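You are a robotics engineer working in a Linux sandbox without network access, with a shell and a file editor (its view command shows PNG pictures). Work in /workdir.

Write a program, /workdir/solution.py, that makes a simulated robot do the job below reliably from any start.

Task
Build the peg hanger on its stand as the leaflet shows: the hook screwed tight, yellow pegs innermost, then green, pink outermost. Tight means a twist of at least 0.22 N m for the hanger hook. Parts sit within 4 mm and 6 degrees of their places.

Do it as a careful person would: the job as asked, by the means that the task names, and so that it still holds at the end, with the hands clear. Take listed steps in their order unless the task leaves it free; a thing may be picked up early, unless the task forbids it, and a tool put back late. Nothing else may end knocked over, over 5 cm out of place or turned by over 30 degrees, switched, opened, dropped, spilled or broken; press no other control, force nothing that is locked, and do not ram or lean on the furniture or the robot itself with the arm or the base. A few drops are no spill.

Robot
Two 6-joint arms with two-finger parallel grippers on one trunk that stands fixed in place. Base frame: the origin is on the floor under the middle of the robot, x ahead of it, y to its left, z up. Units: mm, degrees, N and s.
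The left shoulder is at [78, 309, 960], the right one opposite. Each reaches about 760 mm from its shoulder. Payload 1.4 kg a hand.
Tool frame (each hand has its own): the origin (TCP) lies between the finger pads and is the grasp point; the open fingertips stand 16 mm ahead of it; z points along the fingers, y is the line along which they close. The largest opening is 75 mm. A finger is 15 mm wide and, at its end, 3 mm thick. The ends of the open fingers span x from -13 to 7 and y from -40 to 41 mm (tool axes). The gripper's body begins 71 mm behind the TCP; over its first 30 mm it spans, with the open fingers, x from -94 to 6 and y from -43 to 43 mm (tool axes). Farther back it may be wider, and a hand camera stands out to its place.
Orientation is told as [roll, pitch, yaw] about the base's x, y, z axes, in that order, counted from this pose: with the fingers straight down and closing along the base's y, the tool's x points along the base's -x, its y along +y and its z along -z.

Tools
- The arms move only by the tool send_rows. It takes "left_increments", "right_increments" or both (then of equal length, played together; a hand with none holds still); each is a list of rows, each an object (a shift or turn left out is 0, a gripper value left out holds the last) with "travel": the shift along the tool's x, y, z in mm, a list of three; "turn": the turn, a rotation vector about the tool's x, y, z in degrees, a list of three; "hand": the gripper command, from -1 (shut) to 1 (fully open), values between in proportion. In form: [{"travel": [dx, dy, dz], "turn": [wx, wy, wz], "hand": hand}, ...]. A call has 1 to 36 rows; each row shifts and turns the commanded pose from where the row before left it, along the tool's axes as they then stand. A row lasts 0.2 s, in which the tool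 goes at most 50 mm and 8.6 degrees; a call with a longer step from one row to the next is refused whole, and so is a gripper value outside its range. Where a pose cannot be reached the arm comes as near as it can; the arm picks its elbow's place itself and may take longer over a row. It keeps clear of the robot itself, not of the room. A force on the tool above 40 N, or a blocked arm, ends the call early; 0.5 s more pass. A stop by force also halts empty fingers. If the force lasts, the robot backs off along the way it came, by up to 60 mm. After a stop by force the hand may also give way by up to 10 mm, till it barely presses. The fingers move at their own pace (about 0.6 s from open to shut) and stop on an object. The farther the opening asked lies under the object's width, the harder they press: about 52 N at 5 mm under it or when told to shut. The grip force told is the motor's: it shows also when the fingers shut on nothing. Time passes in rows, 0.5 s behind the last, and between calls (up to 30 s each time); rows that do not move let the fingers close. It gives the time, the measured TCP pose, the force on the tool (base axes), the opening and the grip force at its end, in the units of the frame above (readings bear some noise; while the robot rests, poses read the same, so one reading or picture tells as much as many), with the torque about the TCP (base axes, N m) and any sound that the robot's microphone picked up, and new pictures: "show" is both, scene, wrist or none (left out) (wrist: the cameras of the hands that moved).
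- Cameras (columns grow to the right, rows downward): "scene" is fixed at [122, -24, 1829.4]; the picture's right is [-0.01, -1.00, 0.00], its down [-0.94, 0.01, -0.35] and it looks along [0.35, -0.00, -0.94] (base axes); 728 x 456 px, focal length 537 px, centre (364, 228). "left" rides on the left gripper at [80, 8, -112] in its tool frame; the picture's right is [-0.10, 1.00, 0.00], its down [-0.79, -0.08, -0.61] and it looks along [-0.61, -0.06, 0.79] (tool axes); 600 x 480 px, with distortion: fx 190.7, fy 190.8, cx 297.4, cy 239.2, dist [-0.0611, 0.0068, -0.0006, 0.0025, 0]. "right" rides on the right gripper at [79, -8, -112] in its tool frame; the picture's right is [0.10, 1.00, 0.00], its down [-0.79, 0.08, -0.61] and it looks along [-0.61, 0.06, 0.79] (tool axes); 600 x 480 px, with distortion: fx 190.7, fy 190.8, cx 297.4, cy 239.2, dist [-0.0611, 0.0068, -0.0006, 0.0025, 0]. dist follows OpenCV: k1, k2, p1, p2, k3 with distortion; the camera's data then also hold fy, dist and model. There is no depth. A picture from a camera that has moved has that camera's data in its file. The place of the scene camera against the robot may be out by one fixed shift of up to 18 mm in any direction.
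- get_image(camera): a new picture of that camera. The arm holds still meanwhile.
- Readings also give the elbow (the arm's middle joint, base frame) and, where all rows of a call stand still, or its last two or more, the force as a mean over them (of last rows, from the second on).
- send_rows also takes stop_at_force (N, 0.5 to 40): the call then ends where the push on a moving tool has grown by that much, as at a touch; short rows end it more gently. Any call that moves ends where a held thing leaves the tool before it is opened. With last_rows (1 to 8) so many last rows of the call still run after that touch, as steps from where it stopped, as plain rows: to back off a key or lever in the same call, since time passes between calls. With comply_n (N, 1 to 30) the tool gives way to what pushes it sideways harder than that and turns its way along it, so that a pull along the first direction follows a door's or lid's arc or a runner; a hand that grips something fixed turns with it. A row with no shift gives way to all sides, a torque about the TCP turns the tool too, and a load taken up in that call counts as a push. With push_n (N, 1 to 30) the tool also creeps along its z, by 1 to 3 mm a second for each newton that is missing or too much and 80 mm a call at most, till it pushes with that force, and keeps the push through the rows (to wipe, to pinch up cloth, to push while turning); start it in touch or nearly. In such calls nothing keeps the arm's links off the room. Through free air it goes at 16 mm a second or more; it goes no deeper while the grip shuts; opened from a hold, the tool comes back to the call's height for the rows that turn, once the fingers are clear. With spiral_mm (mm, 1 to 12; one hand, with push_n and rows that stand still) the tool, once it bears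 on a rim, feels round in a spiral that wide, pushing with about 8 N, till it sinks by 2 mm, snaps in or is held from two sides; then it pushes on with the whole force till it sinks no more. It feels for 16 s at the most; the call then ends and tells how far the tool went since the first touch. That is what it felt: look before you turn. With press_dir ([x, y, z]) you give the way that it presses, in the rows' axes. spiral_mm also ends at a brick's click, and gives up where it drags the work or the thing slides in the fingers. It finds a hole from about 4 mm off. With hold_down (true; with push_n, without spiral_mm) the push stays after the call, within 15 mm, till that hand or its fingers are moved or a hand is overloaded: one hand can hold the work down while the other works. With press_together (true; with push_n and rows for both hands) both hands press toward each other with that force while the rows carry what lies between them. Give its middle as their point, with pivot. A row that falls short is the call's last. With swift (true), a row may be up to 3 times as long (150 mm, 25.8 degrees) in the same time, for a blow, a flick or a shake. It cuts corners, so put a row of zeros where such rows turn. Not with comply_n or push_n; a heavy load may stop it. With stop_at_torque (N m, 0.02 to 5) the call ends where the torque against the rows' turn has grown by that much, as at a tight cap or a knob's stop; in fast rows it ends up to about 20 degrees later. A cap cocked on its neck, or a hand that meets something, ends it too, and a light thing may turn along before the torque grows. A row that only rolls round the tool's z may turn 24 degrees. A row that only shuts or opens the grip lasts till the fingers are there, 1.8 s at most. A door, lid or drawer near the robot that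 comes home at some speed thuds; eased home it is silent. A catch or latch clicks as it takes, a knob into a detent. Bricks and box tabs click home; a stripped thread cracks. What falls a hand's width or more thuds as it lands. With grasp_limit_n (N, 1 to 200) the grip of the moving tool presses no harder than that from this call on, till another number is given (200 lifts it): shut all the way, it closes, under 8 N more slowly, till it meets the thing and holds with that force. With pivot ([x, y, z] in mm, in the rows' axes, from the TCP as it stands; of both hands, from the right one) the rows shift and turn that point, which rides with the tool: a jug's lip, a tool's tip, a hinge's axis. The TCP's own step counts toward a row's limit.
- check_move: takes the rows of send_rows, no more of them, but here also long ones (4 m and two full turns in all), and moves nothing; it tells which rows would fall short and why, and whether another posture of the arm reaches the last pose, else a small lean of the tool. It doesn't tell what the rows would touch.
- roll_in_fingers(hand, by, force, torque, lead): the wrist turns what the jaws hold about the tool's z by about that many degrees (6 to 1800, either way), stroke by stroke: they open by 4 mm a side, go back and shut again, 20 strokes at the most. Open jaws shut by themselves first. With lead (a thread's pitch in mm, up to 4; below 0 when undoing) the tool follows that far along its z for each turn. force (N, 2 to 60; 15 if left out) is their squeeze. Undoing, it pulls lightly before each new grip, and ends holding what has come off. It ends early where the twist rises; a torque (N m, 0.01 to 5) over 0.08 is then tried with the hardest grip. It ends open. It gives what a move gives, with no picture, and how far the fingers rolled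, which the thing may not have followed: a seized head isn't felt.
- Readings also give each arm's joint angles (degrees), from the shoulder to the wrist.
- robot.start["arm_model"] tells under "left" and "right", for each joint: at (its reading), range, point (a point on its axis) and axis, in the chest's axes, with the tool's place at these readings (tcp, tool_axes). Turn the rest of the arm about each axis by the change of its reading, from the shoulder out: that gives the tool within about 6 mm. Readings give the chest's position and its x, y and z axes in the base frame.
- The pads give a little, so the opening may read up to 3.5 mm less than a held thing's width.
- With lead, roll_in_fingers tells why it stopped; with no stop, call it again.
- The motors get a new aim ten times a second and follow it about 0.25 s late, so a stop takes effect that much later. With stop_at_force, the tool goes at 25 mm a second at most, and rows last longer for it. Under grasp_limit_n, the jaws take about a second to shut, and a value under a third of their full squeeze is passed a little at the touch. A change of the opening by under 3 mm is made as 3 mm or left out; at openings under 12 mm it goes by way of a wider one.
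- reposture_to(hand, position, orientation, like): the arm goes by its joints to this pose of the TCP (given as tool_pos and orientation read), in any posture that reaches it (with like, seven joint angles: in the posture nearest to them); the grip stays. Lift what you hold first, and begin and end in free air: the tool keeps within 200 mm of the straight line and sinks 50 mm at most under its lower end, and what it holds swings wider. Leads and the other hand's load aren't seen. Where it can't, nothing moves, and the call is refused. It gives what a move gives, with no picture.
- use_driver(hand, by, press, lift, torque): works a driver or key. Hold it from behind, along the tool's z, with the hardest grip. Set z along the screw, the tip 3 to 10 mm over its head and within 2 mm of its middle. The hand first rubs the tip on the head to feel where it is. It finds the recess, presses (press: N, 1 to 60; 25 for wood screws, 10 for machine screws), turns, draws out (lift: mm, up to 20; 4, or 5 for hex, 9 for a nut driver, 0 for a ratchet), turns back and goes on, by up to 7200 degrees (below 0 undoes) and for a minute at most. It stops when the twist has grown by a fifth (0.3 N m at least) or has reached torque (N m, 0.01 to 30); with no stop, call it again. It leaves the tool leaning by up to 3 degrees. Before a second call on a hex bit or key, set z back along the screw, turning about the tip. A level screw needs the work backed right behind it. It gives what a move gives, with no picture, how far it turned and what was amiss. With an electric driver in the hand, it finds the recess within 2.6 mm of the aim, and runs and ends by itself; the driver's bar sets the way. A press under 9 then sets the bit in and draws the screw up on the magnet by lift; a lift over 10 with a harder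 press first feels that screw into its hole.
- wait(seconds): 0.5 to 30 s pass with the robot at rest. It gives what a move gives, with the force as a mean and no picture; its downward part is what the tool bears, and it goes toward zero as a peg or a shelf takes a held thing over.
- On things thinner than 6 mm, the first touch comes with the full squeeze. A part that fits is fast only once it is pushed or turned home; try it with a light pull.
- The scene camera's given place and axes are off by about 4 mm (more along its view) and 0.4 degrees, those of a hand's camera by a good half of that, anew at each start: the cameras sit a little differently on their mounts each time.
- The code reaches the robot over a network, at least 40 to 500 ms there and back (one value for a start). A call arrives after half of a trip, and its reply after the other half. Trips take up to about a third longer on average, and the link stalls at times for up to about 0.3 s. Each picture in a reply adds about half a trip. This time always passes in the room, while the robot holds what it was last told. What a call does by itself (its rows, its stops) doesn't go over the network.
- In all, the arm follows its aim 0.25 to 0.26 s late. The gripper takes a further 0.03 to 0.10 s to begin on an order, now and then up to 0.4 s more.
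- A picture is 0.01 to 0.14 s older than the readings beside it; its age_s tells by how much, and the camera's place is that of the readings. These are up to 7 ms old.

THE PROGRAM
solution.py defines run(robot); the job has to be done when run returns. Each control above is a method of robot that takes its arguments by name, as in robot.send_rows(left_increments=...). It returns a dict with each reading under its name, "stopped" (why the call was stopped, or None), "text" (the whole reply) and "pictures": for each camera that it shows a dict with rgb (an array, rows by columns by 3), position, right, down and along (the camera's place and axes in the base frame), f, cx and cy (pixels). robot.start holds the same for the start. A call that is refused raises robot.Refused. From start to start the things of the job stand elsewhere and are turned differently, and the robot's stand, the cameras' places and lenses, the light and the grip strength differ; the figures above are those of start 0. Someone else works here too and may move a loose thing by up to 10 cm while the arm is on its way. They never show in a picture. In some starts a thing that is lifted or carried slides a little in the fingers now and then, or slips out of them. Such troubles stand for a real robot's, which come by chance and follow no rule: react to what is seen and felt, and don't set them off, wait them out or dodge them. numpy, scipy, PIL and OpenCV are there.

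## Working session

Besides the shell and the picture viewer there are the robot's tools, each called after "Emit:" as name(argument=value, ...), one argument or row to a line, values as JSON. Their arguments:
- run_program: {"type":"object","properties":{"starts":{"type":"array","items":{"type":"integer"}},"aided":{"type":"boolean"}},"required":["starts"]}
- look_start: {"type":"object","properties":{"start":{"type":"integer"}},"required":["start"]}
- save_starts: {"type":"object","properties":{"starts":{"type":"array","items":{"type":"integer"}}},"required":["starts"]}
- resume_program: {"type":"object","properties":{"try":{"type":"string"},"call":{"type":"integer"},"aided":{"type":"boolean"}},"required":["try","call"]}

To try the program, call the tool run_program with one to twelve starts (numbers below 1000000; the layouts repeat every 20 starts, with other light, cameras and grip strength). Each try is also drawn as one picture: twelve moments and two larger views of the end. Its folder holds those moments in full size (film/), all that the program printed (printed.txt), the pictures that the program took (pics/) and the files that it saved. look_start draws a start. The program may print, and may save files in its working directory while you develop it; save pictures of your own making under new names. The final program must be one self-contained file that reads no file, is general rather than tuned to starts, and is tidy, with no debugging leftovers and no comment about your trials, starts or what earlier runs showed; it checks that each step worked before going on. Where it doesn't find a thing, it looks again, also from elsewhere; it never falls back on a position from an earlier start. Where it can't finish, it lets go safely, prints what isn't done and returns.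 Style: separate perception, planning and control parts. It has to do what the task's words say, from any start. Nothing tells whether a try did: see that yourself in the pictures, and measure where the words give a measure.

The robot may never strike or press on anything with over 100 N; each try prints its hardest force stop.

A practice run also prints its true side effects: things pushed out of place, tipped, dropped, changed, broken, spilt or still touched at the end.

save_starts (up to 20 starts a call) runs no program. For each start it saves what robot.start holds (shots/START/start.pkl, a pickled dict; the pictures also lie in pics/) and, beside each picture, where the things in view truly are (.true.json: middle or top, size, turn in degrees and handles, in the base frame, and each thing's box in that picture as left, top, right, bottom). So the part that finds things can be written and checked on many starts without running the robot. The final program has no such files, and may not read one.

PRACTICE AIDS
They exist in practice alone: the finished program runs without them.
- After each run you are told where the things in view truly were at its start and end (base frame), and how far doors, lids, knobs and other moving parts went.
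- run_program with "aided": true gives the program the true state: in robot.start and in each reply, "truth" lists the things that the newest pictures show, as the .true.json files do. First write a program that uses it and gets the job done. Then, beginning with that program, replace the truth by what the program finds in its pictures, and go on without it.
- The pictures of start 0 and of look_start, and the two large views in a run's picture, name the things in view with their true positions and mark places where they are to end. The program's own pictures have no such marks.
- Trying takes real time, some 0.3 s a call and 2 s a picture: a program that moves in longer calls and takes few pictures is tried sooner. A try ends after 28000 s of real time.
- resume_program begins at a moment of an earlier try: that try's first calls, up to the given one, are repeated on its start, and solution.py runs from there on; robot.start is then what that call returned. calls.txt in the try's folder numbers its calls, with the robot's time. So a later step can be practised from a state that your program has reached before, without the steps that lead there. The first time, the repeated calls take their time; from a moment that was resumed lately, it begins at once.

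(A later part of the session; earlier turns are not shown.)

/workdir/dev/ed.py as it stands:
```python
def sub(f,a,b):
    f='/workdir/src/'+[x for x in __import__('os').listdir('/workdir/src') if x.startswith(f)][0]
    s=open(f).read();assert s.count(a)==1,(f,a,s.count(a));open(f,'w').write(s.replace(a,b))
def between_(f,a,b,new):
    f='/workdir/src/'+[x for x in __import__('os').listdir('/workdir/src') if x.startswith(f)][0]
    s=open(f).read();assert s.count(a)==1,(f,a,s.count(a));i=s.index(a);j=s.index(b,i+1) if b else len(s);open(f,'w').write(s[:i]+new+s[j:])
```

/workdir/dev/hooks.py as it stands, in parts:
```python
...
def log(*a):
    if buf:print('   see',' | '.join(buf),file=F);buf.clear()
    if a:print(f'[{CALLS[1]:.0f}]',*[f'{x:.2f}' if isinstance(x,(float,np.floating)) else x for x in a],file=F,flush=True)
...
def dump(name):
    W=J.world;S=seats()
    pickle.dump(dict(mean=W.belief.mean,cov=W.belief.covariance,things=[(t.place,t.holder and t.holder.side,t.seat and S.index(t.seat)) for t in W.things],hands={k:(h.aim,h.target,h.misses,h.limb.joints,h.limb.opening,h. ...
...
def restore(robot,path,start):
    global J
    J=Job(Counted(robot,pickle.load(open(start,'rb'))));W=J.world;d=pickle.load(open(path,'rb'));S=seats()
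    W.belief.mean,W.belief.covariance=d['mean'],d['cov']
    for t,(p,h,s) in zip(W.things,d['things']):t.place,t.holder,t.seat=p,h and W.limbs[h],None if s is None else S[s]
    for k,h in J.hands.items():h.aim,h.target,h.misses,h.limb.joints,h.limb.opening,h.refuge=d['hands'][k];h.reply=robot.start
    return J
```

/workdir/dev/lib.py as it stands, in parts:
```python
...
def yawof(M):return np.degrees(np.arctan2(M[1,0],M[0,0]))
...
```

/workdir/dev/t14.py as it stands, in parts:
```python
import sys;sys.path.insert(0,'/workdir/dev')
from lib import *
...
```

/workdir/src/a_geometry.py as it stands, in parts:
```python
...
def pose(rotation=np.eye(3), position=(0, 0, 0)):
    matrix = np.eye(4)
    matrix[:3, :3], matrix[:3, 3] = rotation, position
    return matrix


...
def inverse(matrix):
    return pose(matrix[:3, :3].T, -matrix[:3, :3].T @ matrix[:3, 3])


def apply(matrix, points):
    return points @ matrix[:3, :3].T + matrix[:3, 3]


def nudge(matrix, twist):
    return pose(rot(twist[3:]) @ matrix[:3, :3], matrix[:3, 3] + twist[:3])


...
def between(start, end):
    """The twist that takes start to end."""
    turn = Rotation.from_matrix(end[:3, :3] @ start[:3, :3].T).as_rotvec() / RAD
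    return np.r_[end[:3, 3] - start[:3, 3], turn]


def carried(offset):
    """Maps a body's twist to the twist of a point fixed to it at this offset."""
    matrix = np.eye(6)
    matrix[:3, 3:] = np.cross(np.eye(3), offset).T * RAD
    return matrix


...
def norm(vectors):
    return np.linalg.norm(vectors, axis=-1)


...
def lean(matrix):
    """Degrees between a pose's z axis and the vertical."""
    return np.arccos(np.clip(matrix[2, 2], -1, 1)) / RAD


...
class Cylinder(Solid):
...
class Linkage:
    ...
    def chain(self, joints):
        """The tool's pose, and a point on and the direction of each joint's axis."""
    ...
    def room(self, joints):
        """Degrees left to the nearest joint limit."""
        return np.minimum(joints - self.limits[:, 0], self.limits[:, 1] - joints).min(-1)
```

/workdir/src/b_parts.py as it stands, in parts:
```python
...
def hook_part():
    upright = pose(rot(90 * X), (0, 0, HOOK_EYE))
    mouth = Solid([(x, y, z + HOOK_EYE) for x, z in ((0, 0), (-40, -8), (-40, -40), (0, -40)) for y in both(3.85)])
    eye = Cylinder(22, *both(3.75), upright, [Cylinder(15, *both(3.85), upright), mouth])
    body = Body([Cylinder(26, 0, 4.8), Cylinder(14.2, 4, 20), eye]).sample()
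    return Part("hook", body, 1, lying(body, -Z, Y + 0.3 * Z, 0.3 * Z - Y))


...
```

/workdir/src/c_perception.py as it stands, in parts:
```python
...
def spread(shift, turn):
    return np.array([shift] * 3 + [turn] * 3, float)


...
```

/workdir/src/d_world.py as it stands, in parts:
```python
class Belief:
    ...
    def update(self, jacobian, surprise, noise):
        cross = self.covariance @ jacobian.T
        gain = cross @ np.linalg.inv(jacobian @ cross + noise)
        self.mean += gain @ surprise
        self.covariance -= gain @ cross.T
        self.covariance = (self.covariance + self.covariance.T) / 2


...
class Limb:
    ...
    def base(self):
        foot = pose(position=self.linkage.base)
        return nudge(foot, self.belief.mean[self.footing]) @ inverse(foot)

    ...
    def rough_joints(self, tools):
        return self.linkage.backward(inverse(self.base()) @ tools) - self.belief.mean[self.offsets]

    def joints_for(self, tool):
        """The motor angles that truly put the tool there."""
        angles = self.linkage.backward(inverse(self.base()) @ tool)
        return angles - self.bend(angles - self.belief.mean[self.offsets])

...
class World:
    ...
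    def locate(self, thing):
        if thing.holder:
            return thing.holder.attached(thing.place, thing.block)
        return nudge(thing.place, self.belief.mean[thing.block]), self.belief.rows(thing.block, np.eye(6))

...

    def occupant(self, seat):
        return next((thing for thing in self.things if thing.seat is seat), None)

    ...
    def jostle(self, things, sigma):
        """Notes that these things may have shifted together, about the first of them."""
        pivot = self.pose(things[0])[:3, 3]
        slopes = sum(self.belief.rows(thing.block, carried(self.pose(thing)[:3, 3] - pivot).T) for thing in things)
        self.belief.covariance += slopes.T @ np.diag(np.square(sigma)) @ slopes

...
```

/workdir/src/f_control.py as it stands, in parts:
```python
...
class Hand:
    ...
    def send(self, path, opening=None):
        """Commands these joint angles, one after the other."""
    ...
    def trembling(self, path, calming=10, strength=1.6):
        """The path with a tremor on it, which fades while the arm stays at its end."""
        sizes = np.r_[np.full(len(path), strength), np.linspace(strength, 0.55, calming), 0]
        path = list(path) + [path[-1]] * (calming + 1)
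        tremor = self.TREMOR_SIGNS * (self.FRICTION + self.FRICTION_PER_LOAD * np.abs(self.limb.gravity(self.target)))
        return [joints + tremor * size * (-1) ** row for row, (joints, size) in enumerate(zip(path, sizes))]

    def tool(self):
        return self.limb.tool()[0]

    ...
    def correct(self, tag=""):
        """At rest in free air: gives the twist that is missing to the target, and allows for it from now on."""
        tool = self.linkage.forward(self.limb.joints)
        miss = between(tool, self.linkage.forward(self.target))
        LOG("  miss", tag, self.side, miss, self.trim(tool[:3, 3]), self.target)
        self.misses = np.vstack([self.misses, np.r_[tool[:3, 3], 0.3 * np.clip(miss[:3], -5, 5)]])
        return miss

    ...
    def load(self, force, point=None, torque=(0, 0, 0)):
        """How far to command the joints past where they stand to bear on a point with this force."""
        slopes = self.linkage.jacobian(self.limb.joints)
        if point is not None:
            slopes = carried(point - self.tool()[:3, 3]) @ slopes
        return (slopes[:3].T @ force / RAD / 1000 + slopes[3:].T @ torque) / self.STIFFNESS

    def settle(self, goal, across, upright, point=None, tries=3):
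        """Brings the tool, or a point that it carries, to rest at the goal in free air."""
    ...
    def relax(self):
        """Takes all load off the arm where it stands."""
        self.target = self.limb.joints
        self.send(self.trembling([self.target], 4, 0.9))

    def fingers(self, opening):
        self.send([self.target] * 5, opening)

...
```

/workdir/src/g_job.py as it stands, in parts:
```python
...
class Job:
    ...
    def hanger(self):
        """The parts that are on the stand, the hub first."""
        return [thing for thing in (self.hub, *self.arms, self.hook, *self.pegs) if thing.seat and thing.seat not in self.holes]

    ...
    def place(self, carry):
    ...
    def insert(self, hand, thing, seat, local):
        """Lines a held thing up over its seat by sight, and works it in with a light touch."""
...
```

View /workdir/v/a.png

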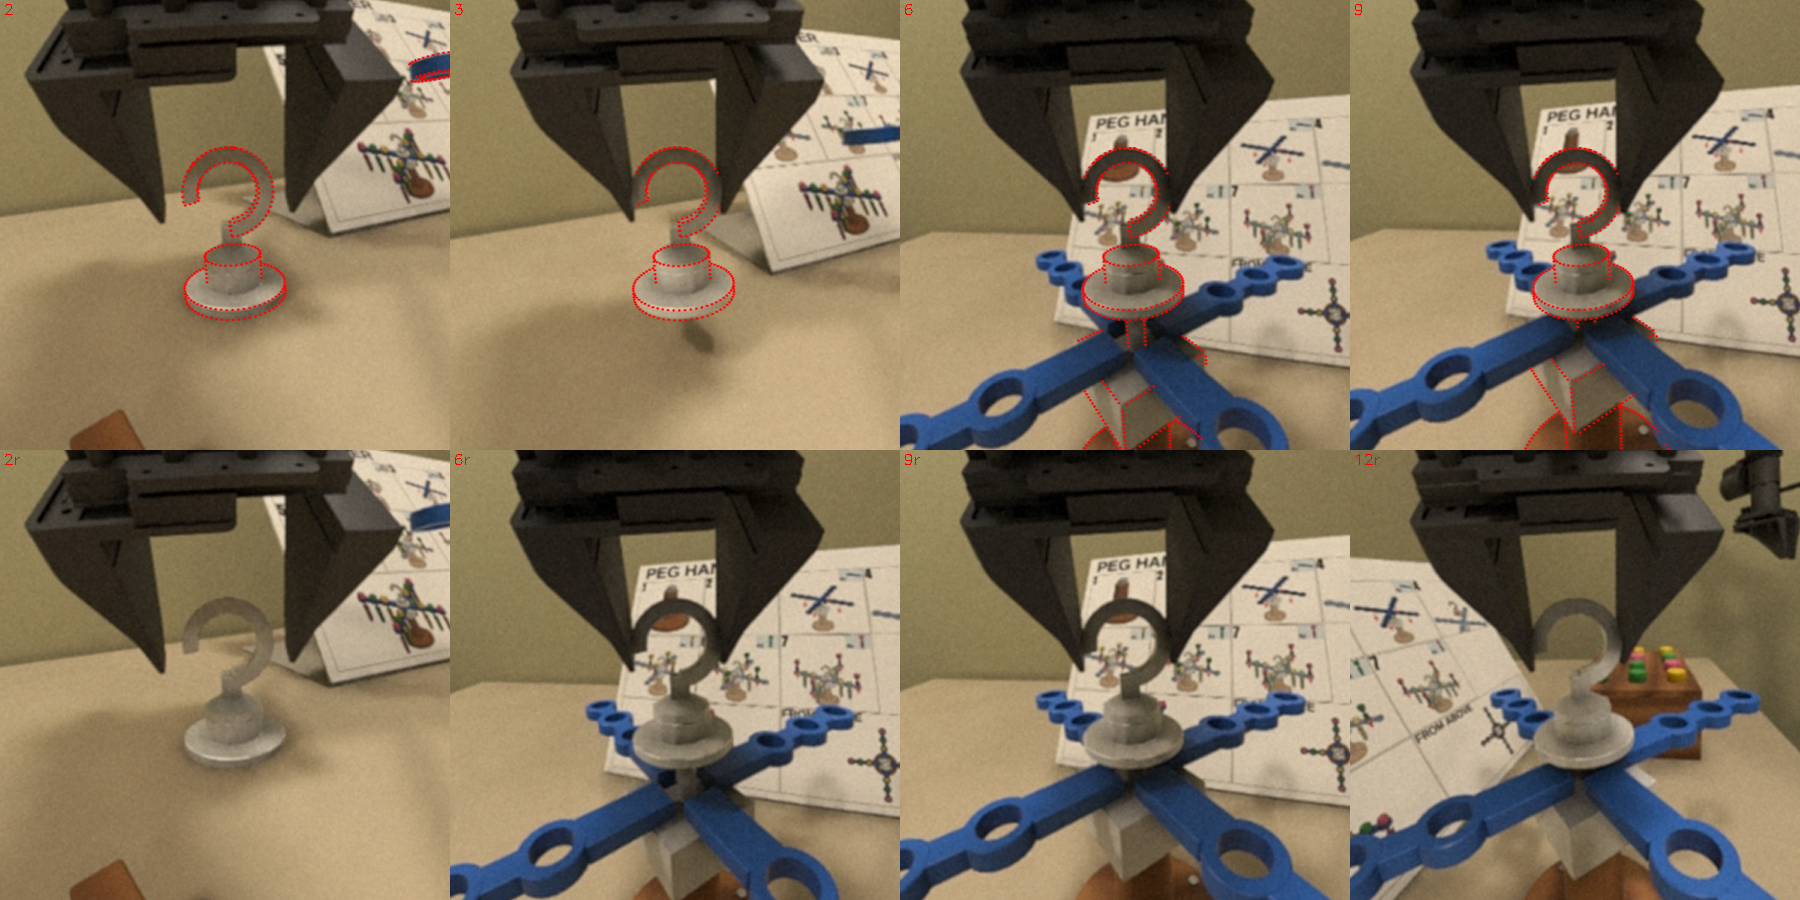

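```bash
cd /workdir/dev; python - <<'EOF'
from ed import *
sub('b_','Cylinder(14.2, 4, 20), eye]','Cylinder(14.2, 4, 20), Cylinder(4.3, 19, 33), eye]')
sub('d_','''    def occupant(self, seat):''','''    def misfit(self, thing, seat):
        """How far the thing's tip is from its place in the seat, and the Jacobian of that."""
        (place, of_thing), (base, of_base) = self.locate(thing), self.locate(seat.base)
        tip, home = apply(place, seat.tip), apply(base @ seat.poses[0], seat.tip)
        return tip - home, (carried(tip - place[:3, 3]) @ of_thing - carried(home - base[:3, 3]) @ of_base)[:3]

    def bind(self, thing, sigma):
        """Takes in that a thing's tip is in its seat, so that each of the two tells of the other."""
        miss, jacobian = self.misfit(thing, thing.seat)
        self.belief.update(jacobian, -miss, np.diag(np.square(sigma)))

    def occupant(self, seat):''')
EOF
cd ..; cp runs/019_start20/turned.pkl dev/s20_turned.pkl; cat > solution.py <<'EOF'
import sys;sys.path.insert(0,'/workdir/dev')
import hooks
from hooks import *
def heading(T):return np.degrees(np.arctan2(-T[0,1],T[1,1]))
def run(robot):
    J=restore(robot,'/workdir/dev/s20_turned.pkl','/workdir/dev/s20_start.pkl');W=J.world;H=J.hands['left'];hook=J.hook
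    def rel():
        R=inverse(W.pose(J.hub))@W.pose(hook);return R[:3,3],round(yawof(R),1),round(lean(W.pose(hook)),1),'hub',W.pose(J.hub)[:3,3],round(yawof(W.pose(J.hub)),1),round(lean(W.pose(J.hub)),1)
    def look():
        W.jostle(J.hanger(),(.1,.1,.1,.7,.7,1));J.look(H,*J.arms,J.hub,hook)
    def swing(angle,step,force,end=None):
        T=H.limb.chain(H.target)[0];c=W.pose(hook)[:3,3];n=int(abs(angle)/step)+1
        def orbit(a):return at(*c,a)@at(*-c)
        tw=between(orbit(angle)@T,end) if end is not None else np.zeros(6)
        path=[H.limb.joints_for(nudge(orbit(angle*k/n)@T,tw*min(1,2*k/n))) for k in range(1,n+1)];H.target=path[-1]
        H.send(H.trembling([q+H.load(-force*Z) for q in path],7))
    try:
        for a in J.arms:W.bind(a,(.6,.6,2))
        for n in range(8):
            H.relax();H.fingers(75);p,j=W.locate(hook);W.put(hook,p,spread(1,1.5),(p,j));hook.seat=J.stud
            look();log('free',*rel())
            up=pose(at(yaw=yawof(W.pose(hook)))[:3,:3],W.pose(hook)[:3,3])
            g=min([g for g in GRASPS[HOOK] if (up@g.tool)[2,0]<0 and abs((up@g.tool)[2,2]+.643)<.02],key=lambda g:abs(heading(up@g.tool)-10)+1000*(H.linkage.room(H.limb.rough_joints(up@g.tool))<0))
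            goal=up@g.tool;swing(heading(goal)-heading(H.tool()),6,0,goal);H.correct();look()
            goal=pose(up[:3,:3],W.pose(hook)[:3,3])@g.tool
            if norm(between(H.tool(),goal)[:3])>2:H.settle(goal,1.5,2)
            log('grasp',g.width,heading(goal),between(H.tool(),goal))
            H.fingers(0);p,j=W.locate(hook);W.put(hook,p,spread(1,1.5),(p,j),H.limb);log('width',H.limb.opening)
            swing(-80-heading(H.tool()),4,3);look();log('turned',*rel(),H.reply['left_torque'],H.target-H.limb.joints)
            dump(f'n{n}')
    except Exception:log(traceback.format_exc())
EOF
python - <<'EOF'
import sys;sys.path.insert(0,'/workdir/dev')
from lib import *
print(at()@pose(rot(130*Y)))
EOF
tail -1 runs/019_start20/calls.txt
```

```text
[[-0.64  0.    0.77  0.  ]
 [ 0.    1.    0.    0.  ]
 [-0.77  0.   -0.64  0.  ]
 [ 0.    0.    0.    1.  ]]
214 517.5 s get_image
```

Emit:
resume_program(
  try="019_start20",
  call=214,
)

```text
start 20: the program ran to its end; ended at 706 s after 71 calls; force stops 0; side effects: sock hook is still touched; picture: runs/020_start20/film.png
truly, at the start (base frame, mm): hanger hub middle [551.0, 158.0, 765.0], turned -94.0 degrees; hanger arm middle [414.0, 295.0, 761.0], turned -74.0 degrees; hanger arm middle [462.0, 308.0, 761.0], turned -74.0 degrees; hanger arm middle [510.0, 322.0, 761.0], turned -74.0 degrees; hanger arm middle [558.0, 336.0, 761.0], turned -74.0 degrees; hanging peg middle [510.0, -369.0, 797.0], turned -90.0 degrees; hanging peg middle [460.0, -231.0, 797.0], turned -90.0 degrees; hanging peg middle [460.0, -369.0, 797.0], turned -90.0 degrees; hanging peg middle [560.0, -369.0, 797.0], turned -90.0 degrees; hanging peg middle [460.0, -323.0, 797.0], turned -90.0 degrees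; hanging peg middle [510.0, -277.0, 797.0], turned -90.0 degrees; hanging peg middle [560.0, -231.0, 797.0], turned -90.0 degrees; hanging peg middle [510.0, -231.0, 797.0], turned -90.0 degrees; hanging peg middle [560.0, -277.0, 797.0], turned -90.0 degrees; hanging peg middle [560.0, -323.0, 797.0], turned -90.0 degrees; hanging peg middle [460.0, -277.0, 797.0], turned -90.0 degrees
truly, at the end (base frame, mm): hanger hub middle [535.0, 0.0, 851.0], turned -137.0 degrees; hanger arm middle [599.0, 59.0, 848.0], turned 43.0 degrees; hanger arm middle [475.0, 64.0, 847.0], turned 133.0 degrees; hanger arm middle [595.0, -65.0, 845.0], turned -47.0 degrees; hanger arm middle [470.0, -60.0, 844.0], turned -137.0 degrees; hanging peg middle [510.0, -369.0, 797.0], turned -90.0 degrees; hanging peg middle [460.0, -231.0, 797.0], turned -90.0 degrees; hanging peg middle [460.0, -369.0, 797.0], turned -90.0 degrees; hanging peg middle [560.0, -369.0, 797.0], turned -90.0 degrees; hanging peg middle [460.0, -323.0, 797.0], turned -90.0 degrees; hanging peg middle [510.0, -277.0, 797.0], turned -90.0 degrees; hanging peg middle [560.0, -231.0, 797.0], turned -90.0 degrees; hanging peg middle [510.0, -231.0, 797.0], turned -90.0 degrees; hanging peg middle [560.0, -277.0, 797.0], turned -90.0 degrees; hanging peg middle [560.0, -323.0, 797.0], turned -90.0 degrees; hanging peg middle [460.0, -277.0, 797.0], turned -90.0 degrees
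```

```bash
cd /workdir; cat runs/020_start20/log.txt | cut -c1-260 | head -150; cat solution.py
```

```text
   see #1 | stand 0.69/0.4 1.7 X23 | arm 0.78/0.7 5.8 X10 | arm 0.84/0.8 1.4 X7 | arm 0.86/0.5 2.9 X14 | arm 0.83/0.8 2.6 X15 | hub 0.46/0.4 0.3 X7 | hook 0.62/1.0 1.7 X3
[521] free [-0.12  0.2  50.93] -121.90 0.70 hub [532.13  -1.05 824.95] -47.80 0.30
[527]   miss  left [ 0.11  0.12 -2.99 -0.26 -0.48  0.17] [ 2.25 -0.22  3.63] [ 39.37  41.54  70.05  30.86 124.27  40.27]
   see #2 | stand 0.69/0.3 2.3 X26 | arm 0.78/0.8 1.7 X2 | arm 0.79/0.7 2.0 X5 | arm 0.94/0.7 0.9 X5 | arm 0.80/0.6 1.3 X6 | hub 0.63/0.4 0.7 X7 | hook 0.61/1.0 1.0 X21
[531]   miss settle left [-1.1   0.5  -1.04 -0.07 -0.44  0.1 ] [ 2.3  -0.2   2.78] [ 39.37  41.72  69.87  30.85 124.28  40.28]
[531] grasp 7.50 10.27 [-1.16  0.05 -1.02 -0.07 -0.5   0.06]
[533] width 6.70
   see #3 | stand 0.71/0.3 1.5 X11 | arm 0.77/0.7 4.2 X9 | arm 0.82/0.7 2.2 X13 | arm 0.87/0.6 0.8 X2 | arm 0.81/0.8 0.4 X5 | hub 0.46/0.4 1.2 X8 | hook 0.41/0.7 1.2 X7
[540] turned [-0.31 -0.24 49.57] 151.20 0.60 hub [531.97  -0.84 825.16] -48.60 0.40 [0.08, -0.06, 0.09] [ 0.02 -0.52  0.76 -1.    0.59  0.49]
[540] DUMP n0 call 9 real 58 cpu 3
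   see #4 | stand 0.71/0.3 1.1 X2 | arm 0.76/0.7 1.5 X2 | arm 0.85/0.7 0.6 X2 | arm 0.86/0.6 0.5 X1 | arm 0.80/0.8 0.5 X3 | hub 0.49/0.4 1.0 X9 | hook 0.36/1.0 1.0 X2
[545] free [ 0.97 -0.07 50.03] 151.10 0.80 hub [531.89  -0.8  825.13] -48.60 0.10
[551]   miss  left [-0.01  0.36  0.12 -0.16 -0.54  0.21] [ 1.94 -0.03  2.4 ] [ 39.97  42.55  67.09  34.56 125.9   43.1 ]
   see #5 | stand 0.63/0.3 1.2 X2 | arm 0.80/0.8 1.2 X1 | arm 0.73/0.7 0.7 X2 | arm 0.96/0.7 0.3 X4 | arm 0.80/0.6 0.6 X3 | hub 0.54/0.4 0.8 X3 | hook 0.54/1.0 1.5 X1
[551] grasp 44 12.52 [ 0.74  0.03  0.64 -0.26 -0.74  0.23]
[554] width 43.80
   see #6 | stand 0.77/0.3 1.7 X13 | arm 0.78/0.7 1.8 X3 | arm 0.82/0.7 1.8 X10 | arm 0.84/0.6 1.0 X3 | arm 0.83/0.8 0.3 X4 | hub 0.47/0.4 1.1 X8 | hook 0.39/0.9 1.3 X1
[561] turned [ 0.45 -1.41 48.51] 57.60 0.60 hub [531.57  -0.64 825.16] -47.80 0.80 [0.03, -0.07, 0.01] [-0.02 -0.69  1.02 -1.23  0.27  0.63]
[561] DUMP n1 call 17 real 77 cpu 5
   see #7 | stand 0.72/0.3 2.6 X17 | arm 0.78/0.7 2.1 X4 | arm 0.79/0.7 1.7 X7 | arm 0.85/0.6 0.7 X1 | arm 0.81/0.8 0.1 X3 | hub 0.51/0.4 1.1 X8 | hook 0.38/1.0 1.0 X2
[566] free [ 1.71 -1.42 49.21] 57.50 0.20 hub [531.39  -0.77 825.15] -47.90 0.10
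[572]   miss  left [-1.7   0.59 -4.43  0.2  -0.11 -0.02] [1.95 0.06 2.47] [ 39.53  41.77  70.1   30.3  123.9   39.84]
   see #8 | stand 0.64/0.3 2.1 X20 | arm 0.85/0.8 1.0 X1 | arm 0.75/0.8 1.5 X6 | arm 0.90/0.6 0.3 X2 | arm 0.80/0.6 0.5 X2 | hub 0.56/0.4 0.5 X5 | hook 0.51/1.0 2.4 X1
[576]   miss settle left [ 0.45  0.27 -0.7  -0.15 -0.42  0.11] [1.46 0.23 1.19] [ 39.53  41.8   70.04  30.31 123.9   39.82]
[576] grasp 7.50 9.61 [ 0.38  0.14 -0.6  -0.17 -0.43  0.09]
[578] width 7.10
   see #9 | stand 0.78/0.3 1.7 X15 | arm 0.73/0.7 3.2 X4 | arm 0.83/0.7 1.4 X6 | arm 0.88/0.6 0.7 X2 | arm 0.83/0.8 0.2 X4 | hub 0.45/0.4 1.1 X7 | hook 0.53/0.8 1.9 X1
[585] turned [-1.48 -1.35 47.98] -31.60 0.30 hub [531.37  -0.84 825.34] -48.60 0.50 [0.0, -0.17, 0.05] [ 0.18 -0.27  0.47 -1.08  0.45  0.5 ]
[585] DUMP n2 call 26 real 98 cpu 8
   see #10 | stand 0.70/0.3 1.1 X3 | arm 0.73/0.7 0.6 X1 | arm 0.81/0.7 0.7 X1 | arm 0.87/0.6 0.4 X0 | arm 0.79/0.8 0.2 X4 | hub 0.42/0.4 0.9 X6 | hook 0.34/1.0 1.2 X0
[590] free [-0.62 -1.52 48.5 ] -31.60 0.50 hub [531.33  -0.88 825.28] -48.50 0.20
[597]   miss  left [ 0.96 -0.26 -0.09 -0.06 -0.54  0.25] [1.57 0.34 0.92] [ 39.81  40.77  70.76  30.96 124.17  40.38]
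   see #11 | stand 0.66/0.4 1.2 X2 | arm 0.83/0.8 1.4 X2 | arm 0.80/0.7 0.9 X3 | arm 0.93/0.7 0.5 X2 | arm 0.79/0.6 0.2 X5 | hub 0.59/0.4 0.5 X3 | hook 0.59/1.0 2.5 X1
[601]   miss settle left [ 0.14 -0.07  0.06 -0.07 -0.48  0.05] [1.86 0.25 0.9 ] [ 39.54  40.95  70.52  30.86 124.04  40.11]
[601] grasp 44 9.87 [ 0.36  0.13  0.16 -0.09 -0.5   0.08]
[603] width 43.90
   see #12 | stand 0.76/0.3 1.6 X10 | arm 0.78/0.7 0.7 X1 | arm 0.83/0.7 1.3 X4 | arm 0.84/0.6 0.4 X1 | arm 0.85/0.8 0.2 X4 | hub 0.51/0.4 1.0 X7 | hook 0.34/1.0 1.7 X2
[610] turned [-0.4  -0.45 46.45] -125.40 0.40 hub [531.19  -0.76 825.35] -47.70 0.40 [0.06, -0.18, -0.02] [ 0.04 -0.47  0.42 -0.68  0.53  0.72]
[610] DUMP n3 call 35 real 119 cpu 11
   see #13 | stand 0.72/0.3 2.0 X6 | arm 0.78/0.7 1.1 X1 | arm 0.84/0.7 0.9 X2 | arm 0.83/0.6 0.3 X1 | arm 0.80/0.8 0.2 X2 | hub 0.59/0.4 1.0 X7 | hook 0.34/1.0 1.2 X1
[614] free [ 0.9  -0.22 46.64] -125.60 0.40 hub [531.    -0.92 825.53] -47.80 0.30
[620]   miss  left [-0.38  0.52 -2.02  0.08 -0.21  0.16] [1.93 0.21 0.99] [ 38.99  40.28  73.52  26.42 121.58  36.47]
   see #14 | stand 0.69/0.3 0.8 X3 | arm 0.83/0.8 1.5 X1 | arm 0.79/0.8 0.9 X3 | arm 0.90/0.6 0.8 X2 | arm 0.85/0.6 0.5 X5 | hub 0.59/0.4 0.9 X3 | hook 0.59/1.0 1.5 X2
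[620] grasp 7.50 6.52 [ 0.57  1.69 -0.6   0.03 -0.34  0.18]
[624] width 6.70
   see #15 | stand 0.75/0.4 2.1 X12 | arm 0.81/0.7 2.4 X3 | arm 0.84/0.7 1.1 X5 | arm 0.86/0.6 0.6 X1 | arm 0.81/0.8 0.2 X5 | hub 0.41/0.4 0.9 X5 | hook 0.37/0.7 0.8 X6
[630] turned [ 0.14 -0.08 46.9 ] 150.70 0.90 hub [530.91  -0.74 825.63] -48.20 0.40 [0.02, -0.04, 0.09] [ 0.13  0.    0.04 -0.29  0.64  0.51]
[630] DUMP n4 call 43 real 134 cpu 13
   see #16 | stand 0.71/0.4 1.6 X2 | arm 0.78/0.7 1.1 X1 | arm 0.82/0.7 0.7 X1 | arm 0.88/0.6 0.7 X3 | arm 0.78/0.8 0.4 X5 | hub 0.38/0.4 0.6 X3 | hook 0.37/1.0 1.0 X3
[635] free [ 1.1   0.25 46.93] 150.80 0.70 hub [531.11  -0.69 825.55] -48.30 0.20
[642]   miss  left [-0.15  0.93 -2.35  0.2  -0.04  0.13] [1.78 0.39 0.29] [ 39.94  42.7   67.41  34.1  125.81  43.21]
   see #17 | stand 0.75/0.3 0.7 X3 | arm 0.84/0.8 1.2 X2 | arm 0.78/0.7 0.9 X2 | arm 0.92/0.7 0.2 X1 | arm 0.84/0.5 0.7 X5 | hub 0.59/0.4 0.5 X2 | hook 0.55/1.0 1.1 X1
[645]   miss settle left [ 0.71 -0.6   2.02 -0.1  -0.54  0.12] [ 1.77  0.65 -0.35] [ 39.91  42.82  67.22  34.16 125.8   43.24]
[648]   miss settle left [ 0.81 -0.1   0.72 -0.16 -0.56  0.24] [1.97 0.48 0.24] [ 39.91  42.82  67.22  34.16 125.8   43.24]
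[648] grasp 44 12.48 [ 0.88 -0.03  0.74 -0.18 -0.57  0.25]
[650] width 43.80
   see #18 | stand 0.68/0.3 1.2 X1 | arm 0.79/0.8 1.2 X1 | arm 0.87/0.7 0.4 X1 | arm 0.85/0.6 0.7 X2 | arm 0.85/0.8 0.3 X4 | hub 0.59/0.4 0.9 X4 | hook 0.37/0.9 1.6 X1
[658] turned [ 0.18 -1.64 45.03] 57.40 0.80 hub [531.07  -0.86 825.64] -47.60 0.90 [0.12, -0.07, 0.03] [ 0.09 -0.57  0.54 -0.91  0.6   0.72]
[658] DUMP n5 call 53 real 155 cpu 15
   see #19 | stand 0.69/0.4 1.7 X5 | arm 0.76/0.7 1.0 X1 | arm 0.81/0.7 0.7 X2 | arm 0.87/0.6 0.2 X0 | arm 0.83/0.8 0.2 X4 | hub 0.54/0.4 0.8 X3 | hook 0.34/1.0 1.3 X1
[662] free [ 1.2  -1.52 45.56] 57.20 0.60 hub [531.06  -0.95 825.61] -47.70 0.40
[669]   miss  left [ 0.65  0.15 -0.81  0.07 -0.37  0.28] [2.24 0.42 0.53] [ 39.5   41.8   70.77  29.59 123.76  39.89]
   see #20 | stand 0.60/0.4 0.9 X3 | arm 0.80/0.8 0.4 X1 | arm 0.77/0.8 0.6 X1 | arm 0.88/0.7 0.3 X2 | arm 0.78/0.6 0.3 X7 | hub 0.60/0.4 0.6 X2 | hook 0.49/1.0 2.5 X1
[669] grasp 7.50 9.50 [ 0.86  0.11 -0.04  0.04 -0.5   0.23]
[672] width 7.10
   see #21 | stand 0.72/0.4 1.5 X3 | arm 0.75/0.7 1.4 X1 | arm 0.81/0.7 0.9 X3 | arm 0.86/0.6 0.5 X1 | arm 0.81/0.8 0.3 X4 | hub 0.43/0.4 0.5 X2 | hook 0.60/0.6 3.2 X1
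[679] turned [ 1.16 -1.52 45.47] -33.10 0.80 hub [531.27  -0.9  825.61] -48.30 0.80 [0.05, -0.05, 0.02] [ 0.21 -0.59  1.01 -1.45  0.48  0.62]
[679] DUMP n6 call 61 real 173 cpu 18
   see #22 | stand 0.72/0.4 1.1 X4 | arm 0.75/0.7 1.4 X2 | arm 0.85/0.7 0.4 X2 | arm 0.85/0.6 0.5 X1 | arm 0.78/0.8 0.2 X3 | hub 0.57/0.4 3.1 X7 | hook 0.39/1.0 2.6 X3
[684] free [ 1.95 -1.11 46.  ] -33.20 0.70 hub [531.37  -0.88 825.64] -47.80 0.40
[690]   miss  left [ 0.23 -0.47  1.69 -0.18 -0.66  0.25] [2.42 0.48 0.24] [ 39.66  41.1   70.73  30.11 123.54  39.48]
   see #23 | stand 0.66/0.4 0.4 X3 | arm 0.86/0.8 1.3 X1 | arm 0.76/0.8 0.9 X4 | arm 0.94/0.7 0.5 X2 | arm 0.81/0.6 0.3 X7 | hub 0.62/0.4 0.8 X2 | hook 0.53/1.0 2.7 X3
[694]   miss settle left [-0.42  0.33  2.38 -0.18 -0.59  0.23] [2.49 0.34 0.75] [ 39.64  41.09  70.73  30.08 123.55  39.43]
[697]   miss settle left [-0.52  0.53  0.88 -0.05 -0.56  0.08] [2.35 0.44 1.44] [ 39.64  41.09  70.73  30.08 123.55  39.43]
[697] grasp 44 9.00 [-0.55  0.48  0.92 -0.06 -0.56  0.07]
[699] width 43.90
   see #24 | stand 0.68/0.3 1.1 X5 | arm 0.74/0.8 1.1 X4 | arm 0.81/0.7 1.2 X3 | arm 0.82/0.6 0.4 X1 | arm 0.80/0.8 0.2 X3 | hub 0.49/0.4 0.8 X3 | hook 0.32/0.9 2.5 X3
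[706] turned [-0.76 -1.75 43.79] -123.20 1.50 hub [531.45  -0.75 825.7 ] -47.60 1.80 [-0.03, 0.0, 0.07] [ 0.07 -0.53  0.41 -1.11  0.78  0.49]
[706] DUMP n7 call 71 real 192 cpu 20
import sys;sys.path.insert(0,'/workdir/dev')
import hooks
from hooks import *
def heading(T):return np.degrees(np.arctan2(-T[0,1],T[1,1]))
def run(robot):
    J=restore(robot,'/workdir/dev/s20_turned.pkl','/workdir/dev/s20_start.pkl');W=J.world;H=J.hands['left'];hook=J.hook
    def rel():
        R=inverse(W.pose(J.hub))@W.pose(hook);return R[:3,3],round(yawof(R),1),round(lean(W.pose(hook)),1),'hub',W.pose(J.hub)[:3,3],round(yawof(W.pose(J.hub)),1),round(lean(W.pose(J.hub)),1)
    def look():
        W.jostle(J.hanger(),(.1,.1,.1,.7,.7,1));J.look(H,*J.arms,J.hub,hook)
    def swing(angle,step,force,end=None):
        T=H.limb.chain(H.target)[0];c=W.pose(hook)[:3,3];n=int(abs(angle)/step)+1
        def orbit(a):return at(*c,a)@at(*-c)
        tw=between(orbit(angle)@T,end) if end is not None else np.zeros(6)
        path=[H.limb.joints_for(nudge(orbit(angle*k/n)@T,tw*min(1,2*k/n))) for k in range(1,n+1)];H.target=path[-1]
        H.send(H.trembling([q+H.load(-force*Z) for q in path],7))
    try:
        for a in J.arms:W.bind(a,(.6,.6,2))
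        for n in range(8):
            H.relax();H.fingers(75);p,j=W.locate(hook);W.put(hook,p,spread(1,1.5),(p,j));hook.seat=J.stud
            look();log('free',*rel())
            up=pose(at(yaw=yawof(W.pose(hook)))[:3,:3],W.pose(hook)[:3,3])
            g=min([g for g in GRASPS[HOOK] if (up@g.tool)[2,0]<0 and abs((up@g.tool)[2,2]+.643)<.02],key=lambda g:abs(heading(up@g.tool)-10)+1000*(H.linkage.room(H.limb.rough_joints(up@g.tool))<0))
            goal=up@g.tool;swing(heading(goal)-heading(H.tool()),6,0,goal);H.correct();look()
            goal=pose(up[:3,:3],W.pose(hook)[:3,3])@g.tool
            if norm(between(H.tool(),goal)[:3])>2:H.settle(goal,1.5,2)
            log('grasp',g.width,heading(goal),between(H.tool(),goal))
            H.fingers(0);p,j=W.locate(hook);W.put(hook,p,spread(1,1.5),(p,j),H.limb);log('width',H.limb.opening)
            swing(-80-heading(H.tool()),4,3);look();log('turned',*rel(),H.reply['left_torque'],H.target-H.limb.joints)
            dump(f'n{n}')
    except Exception:log(traceback.format_exc())
```

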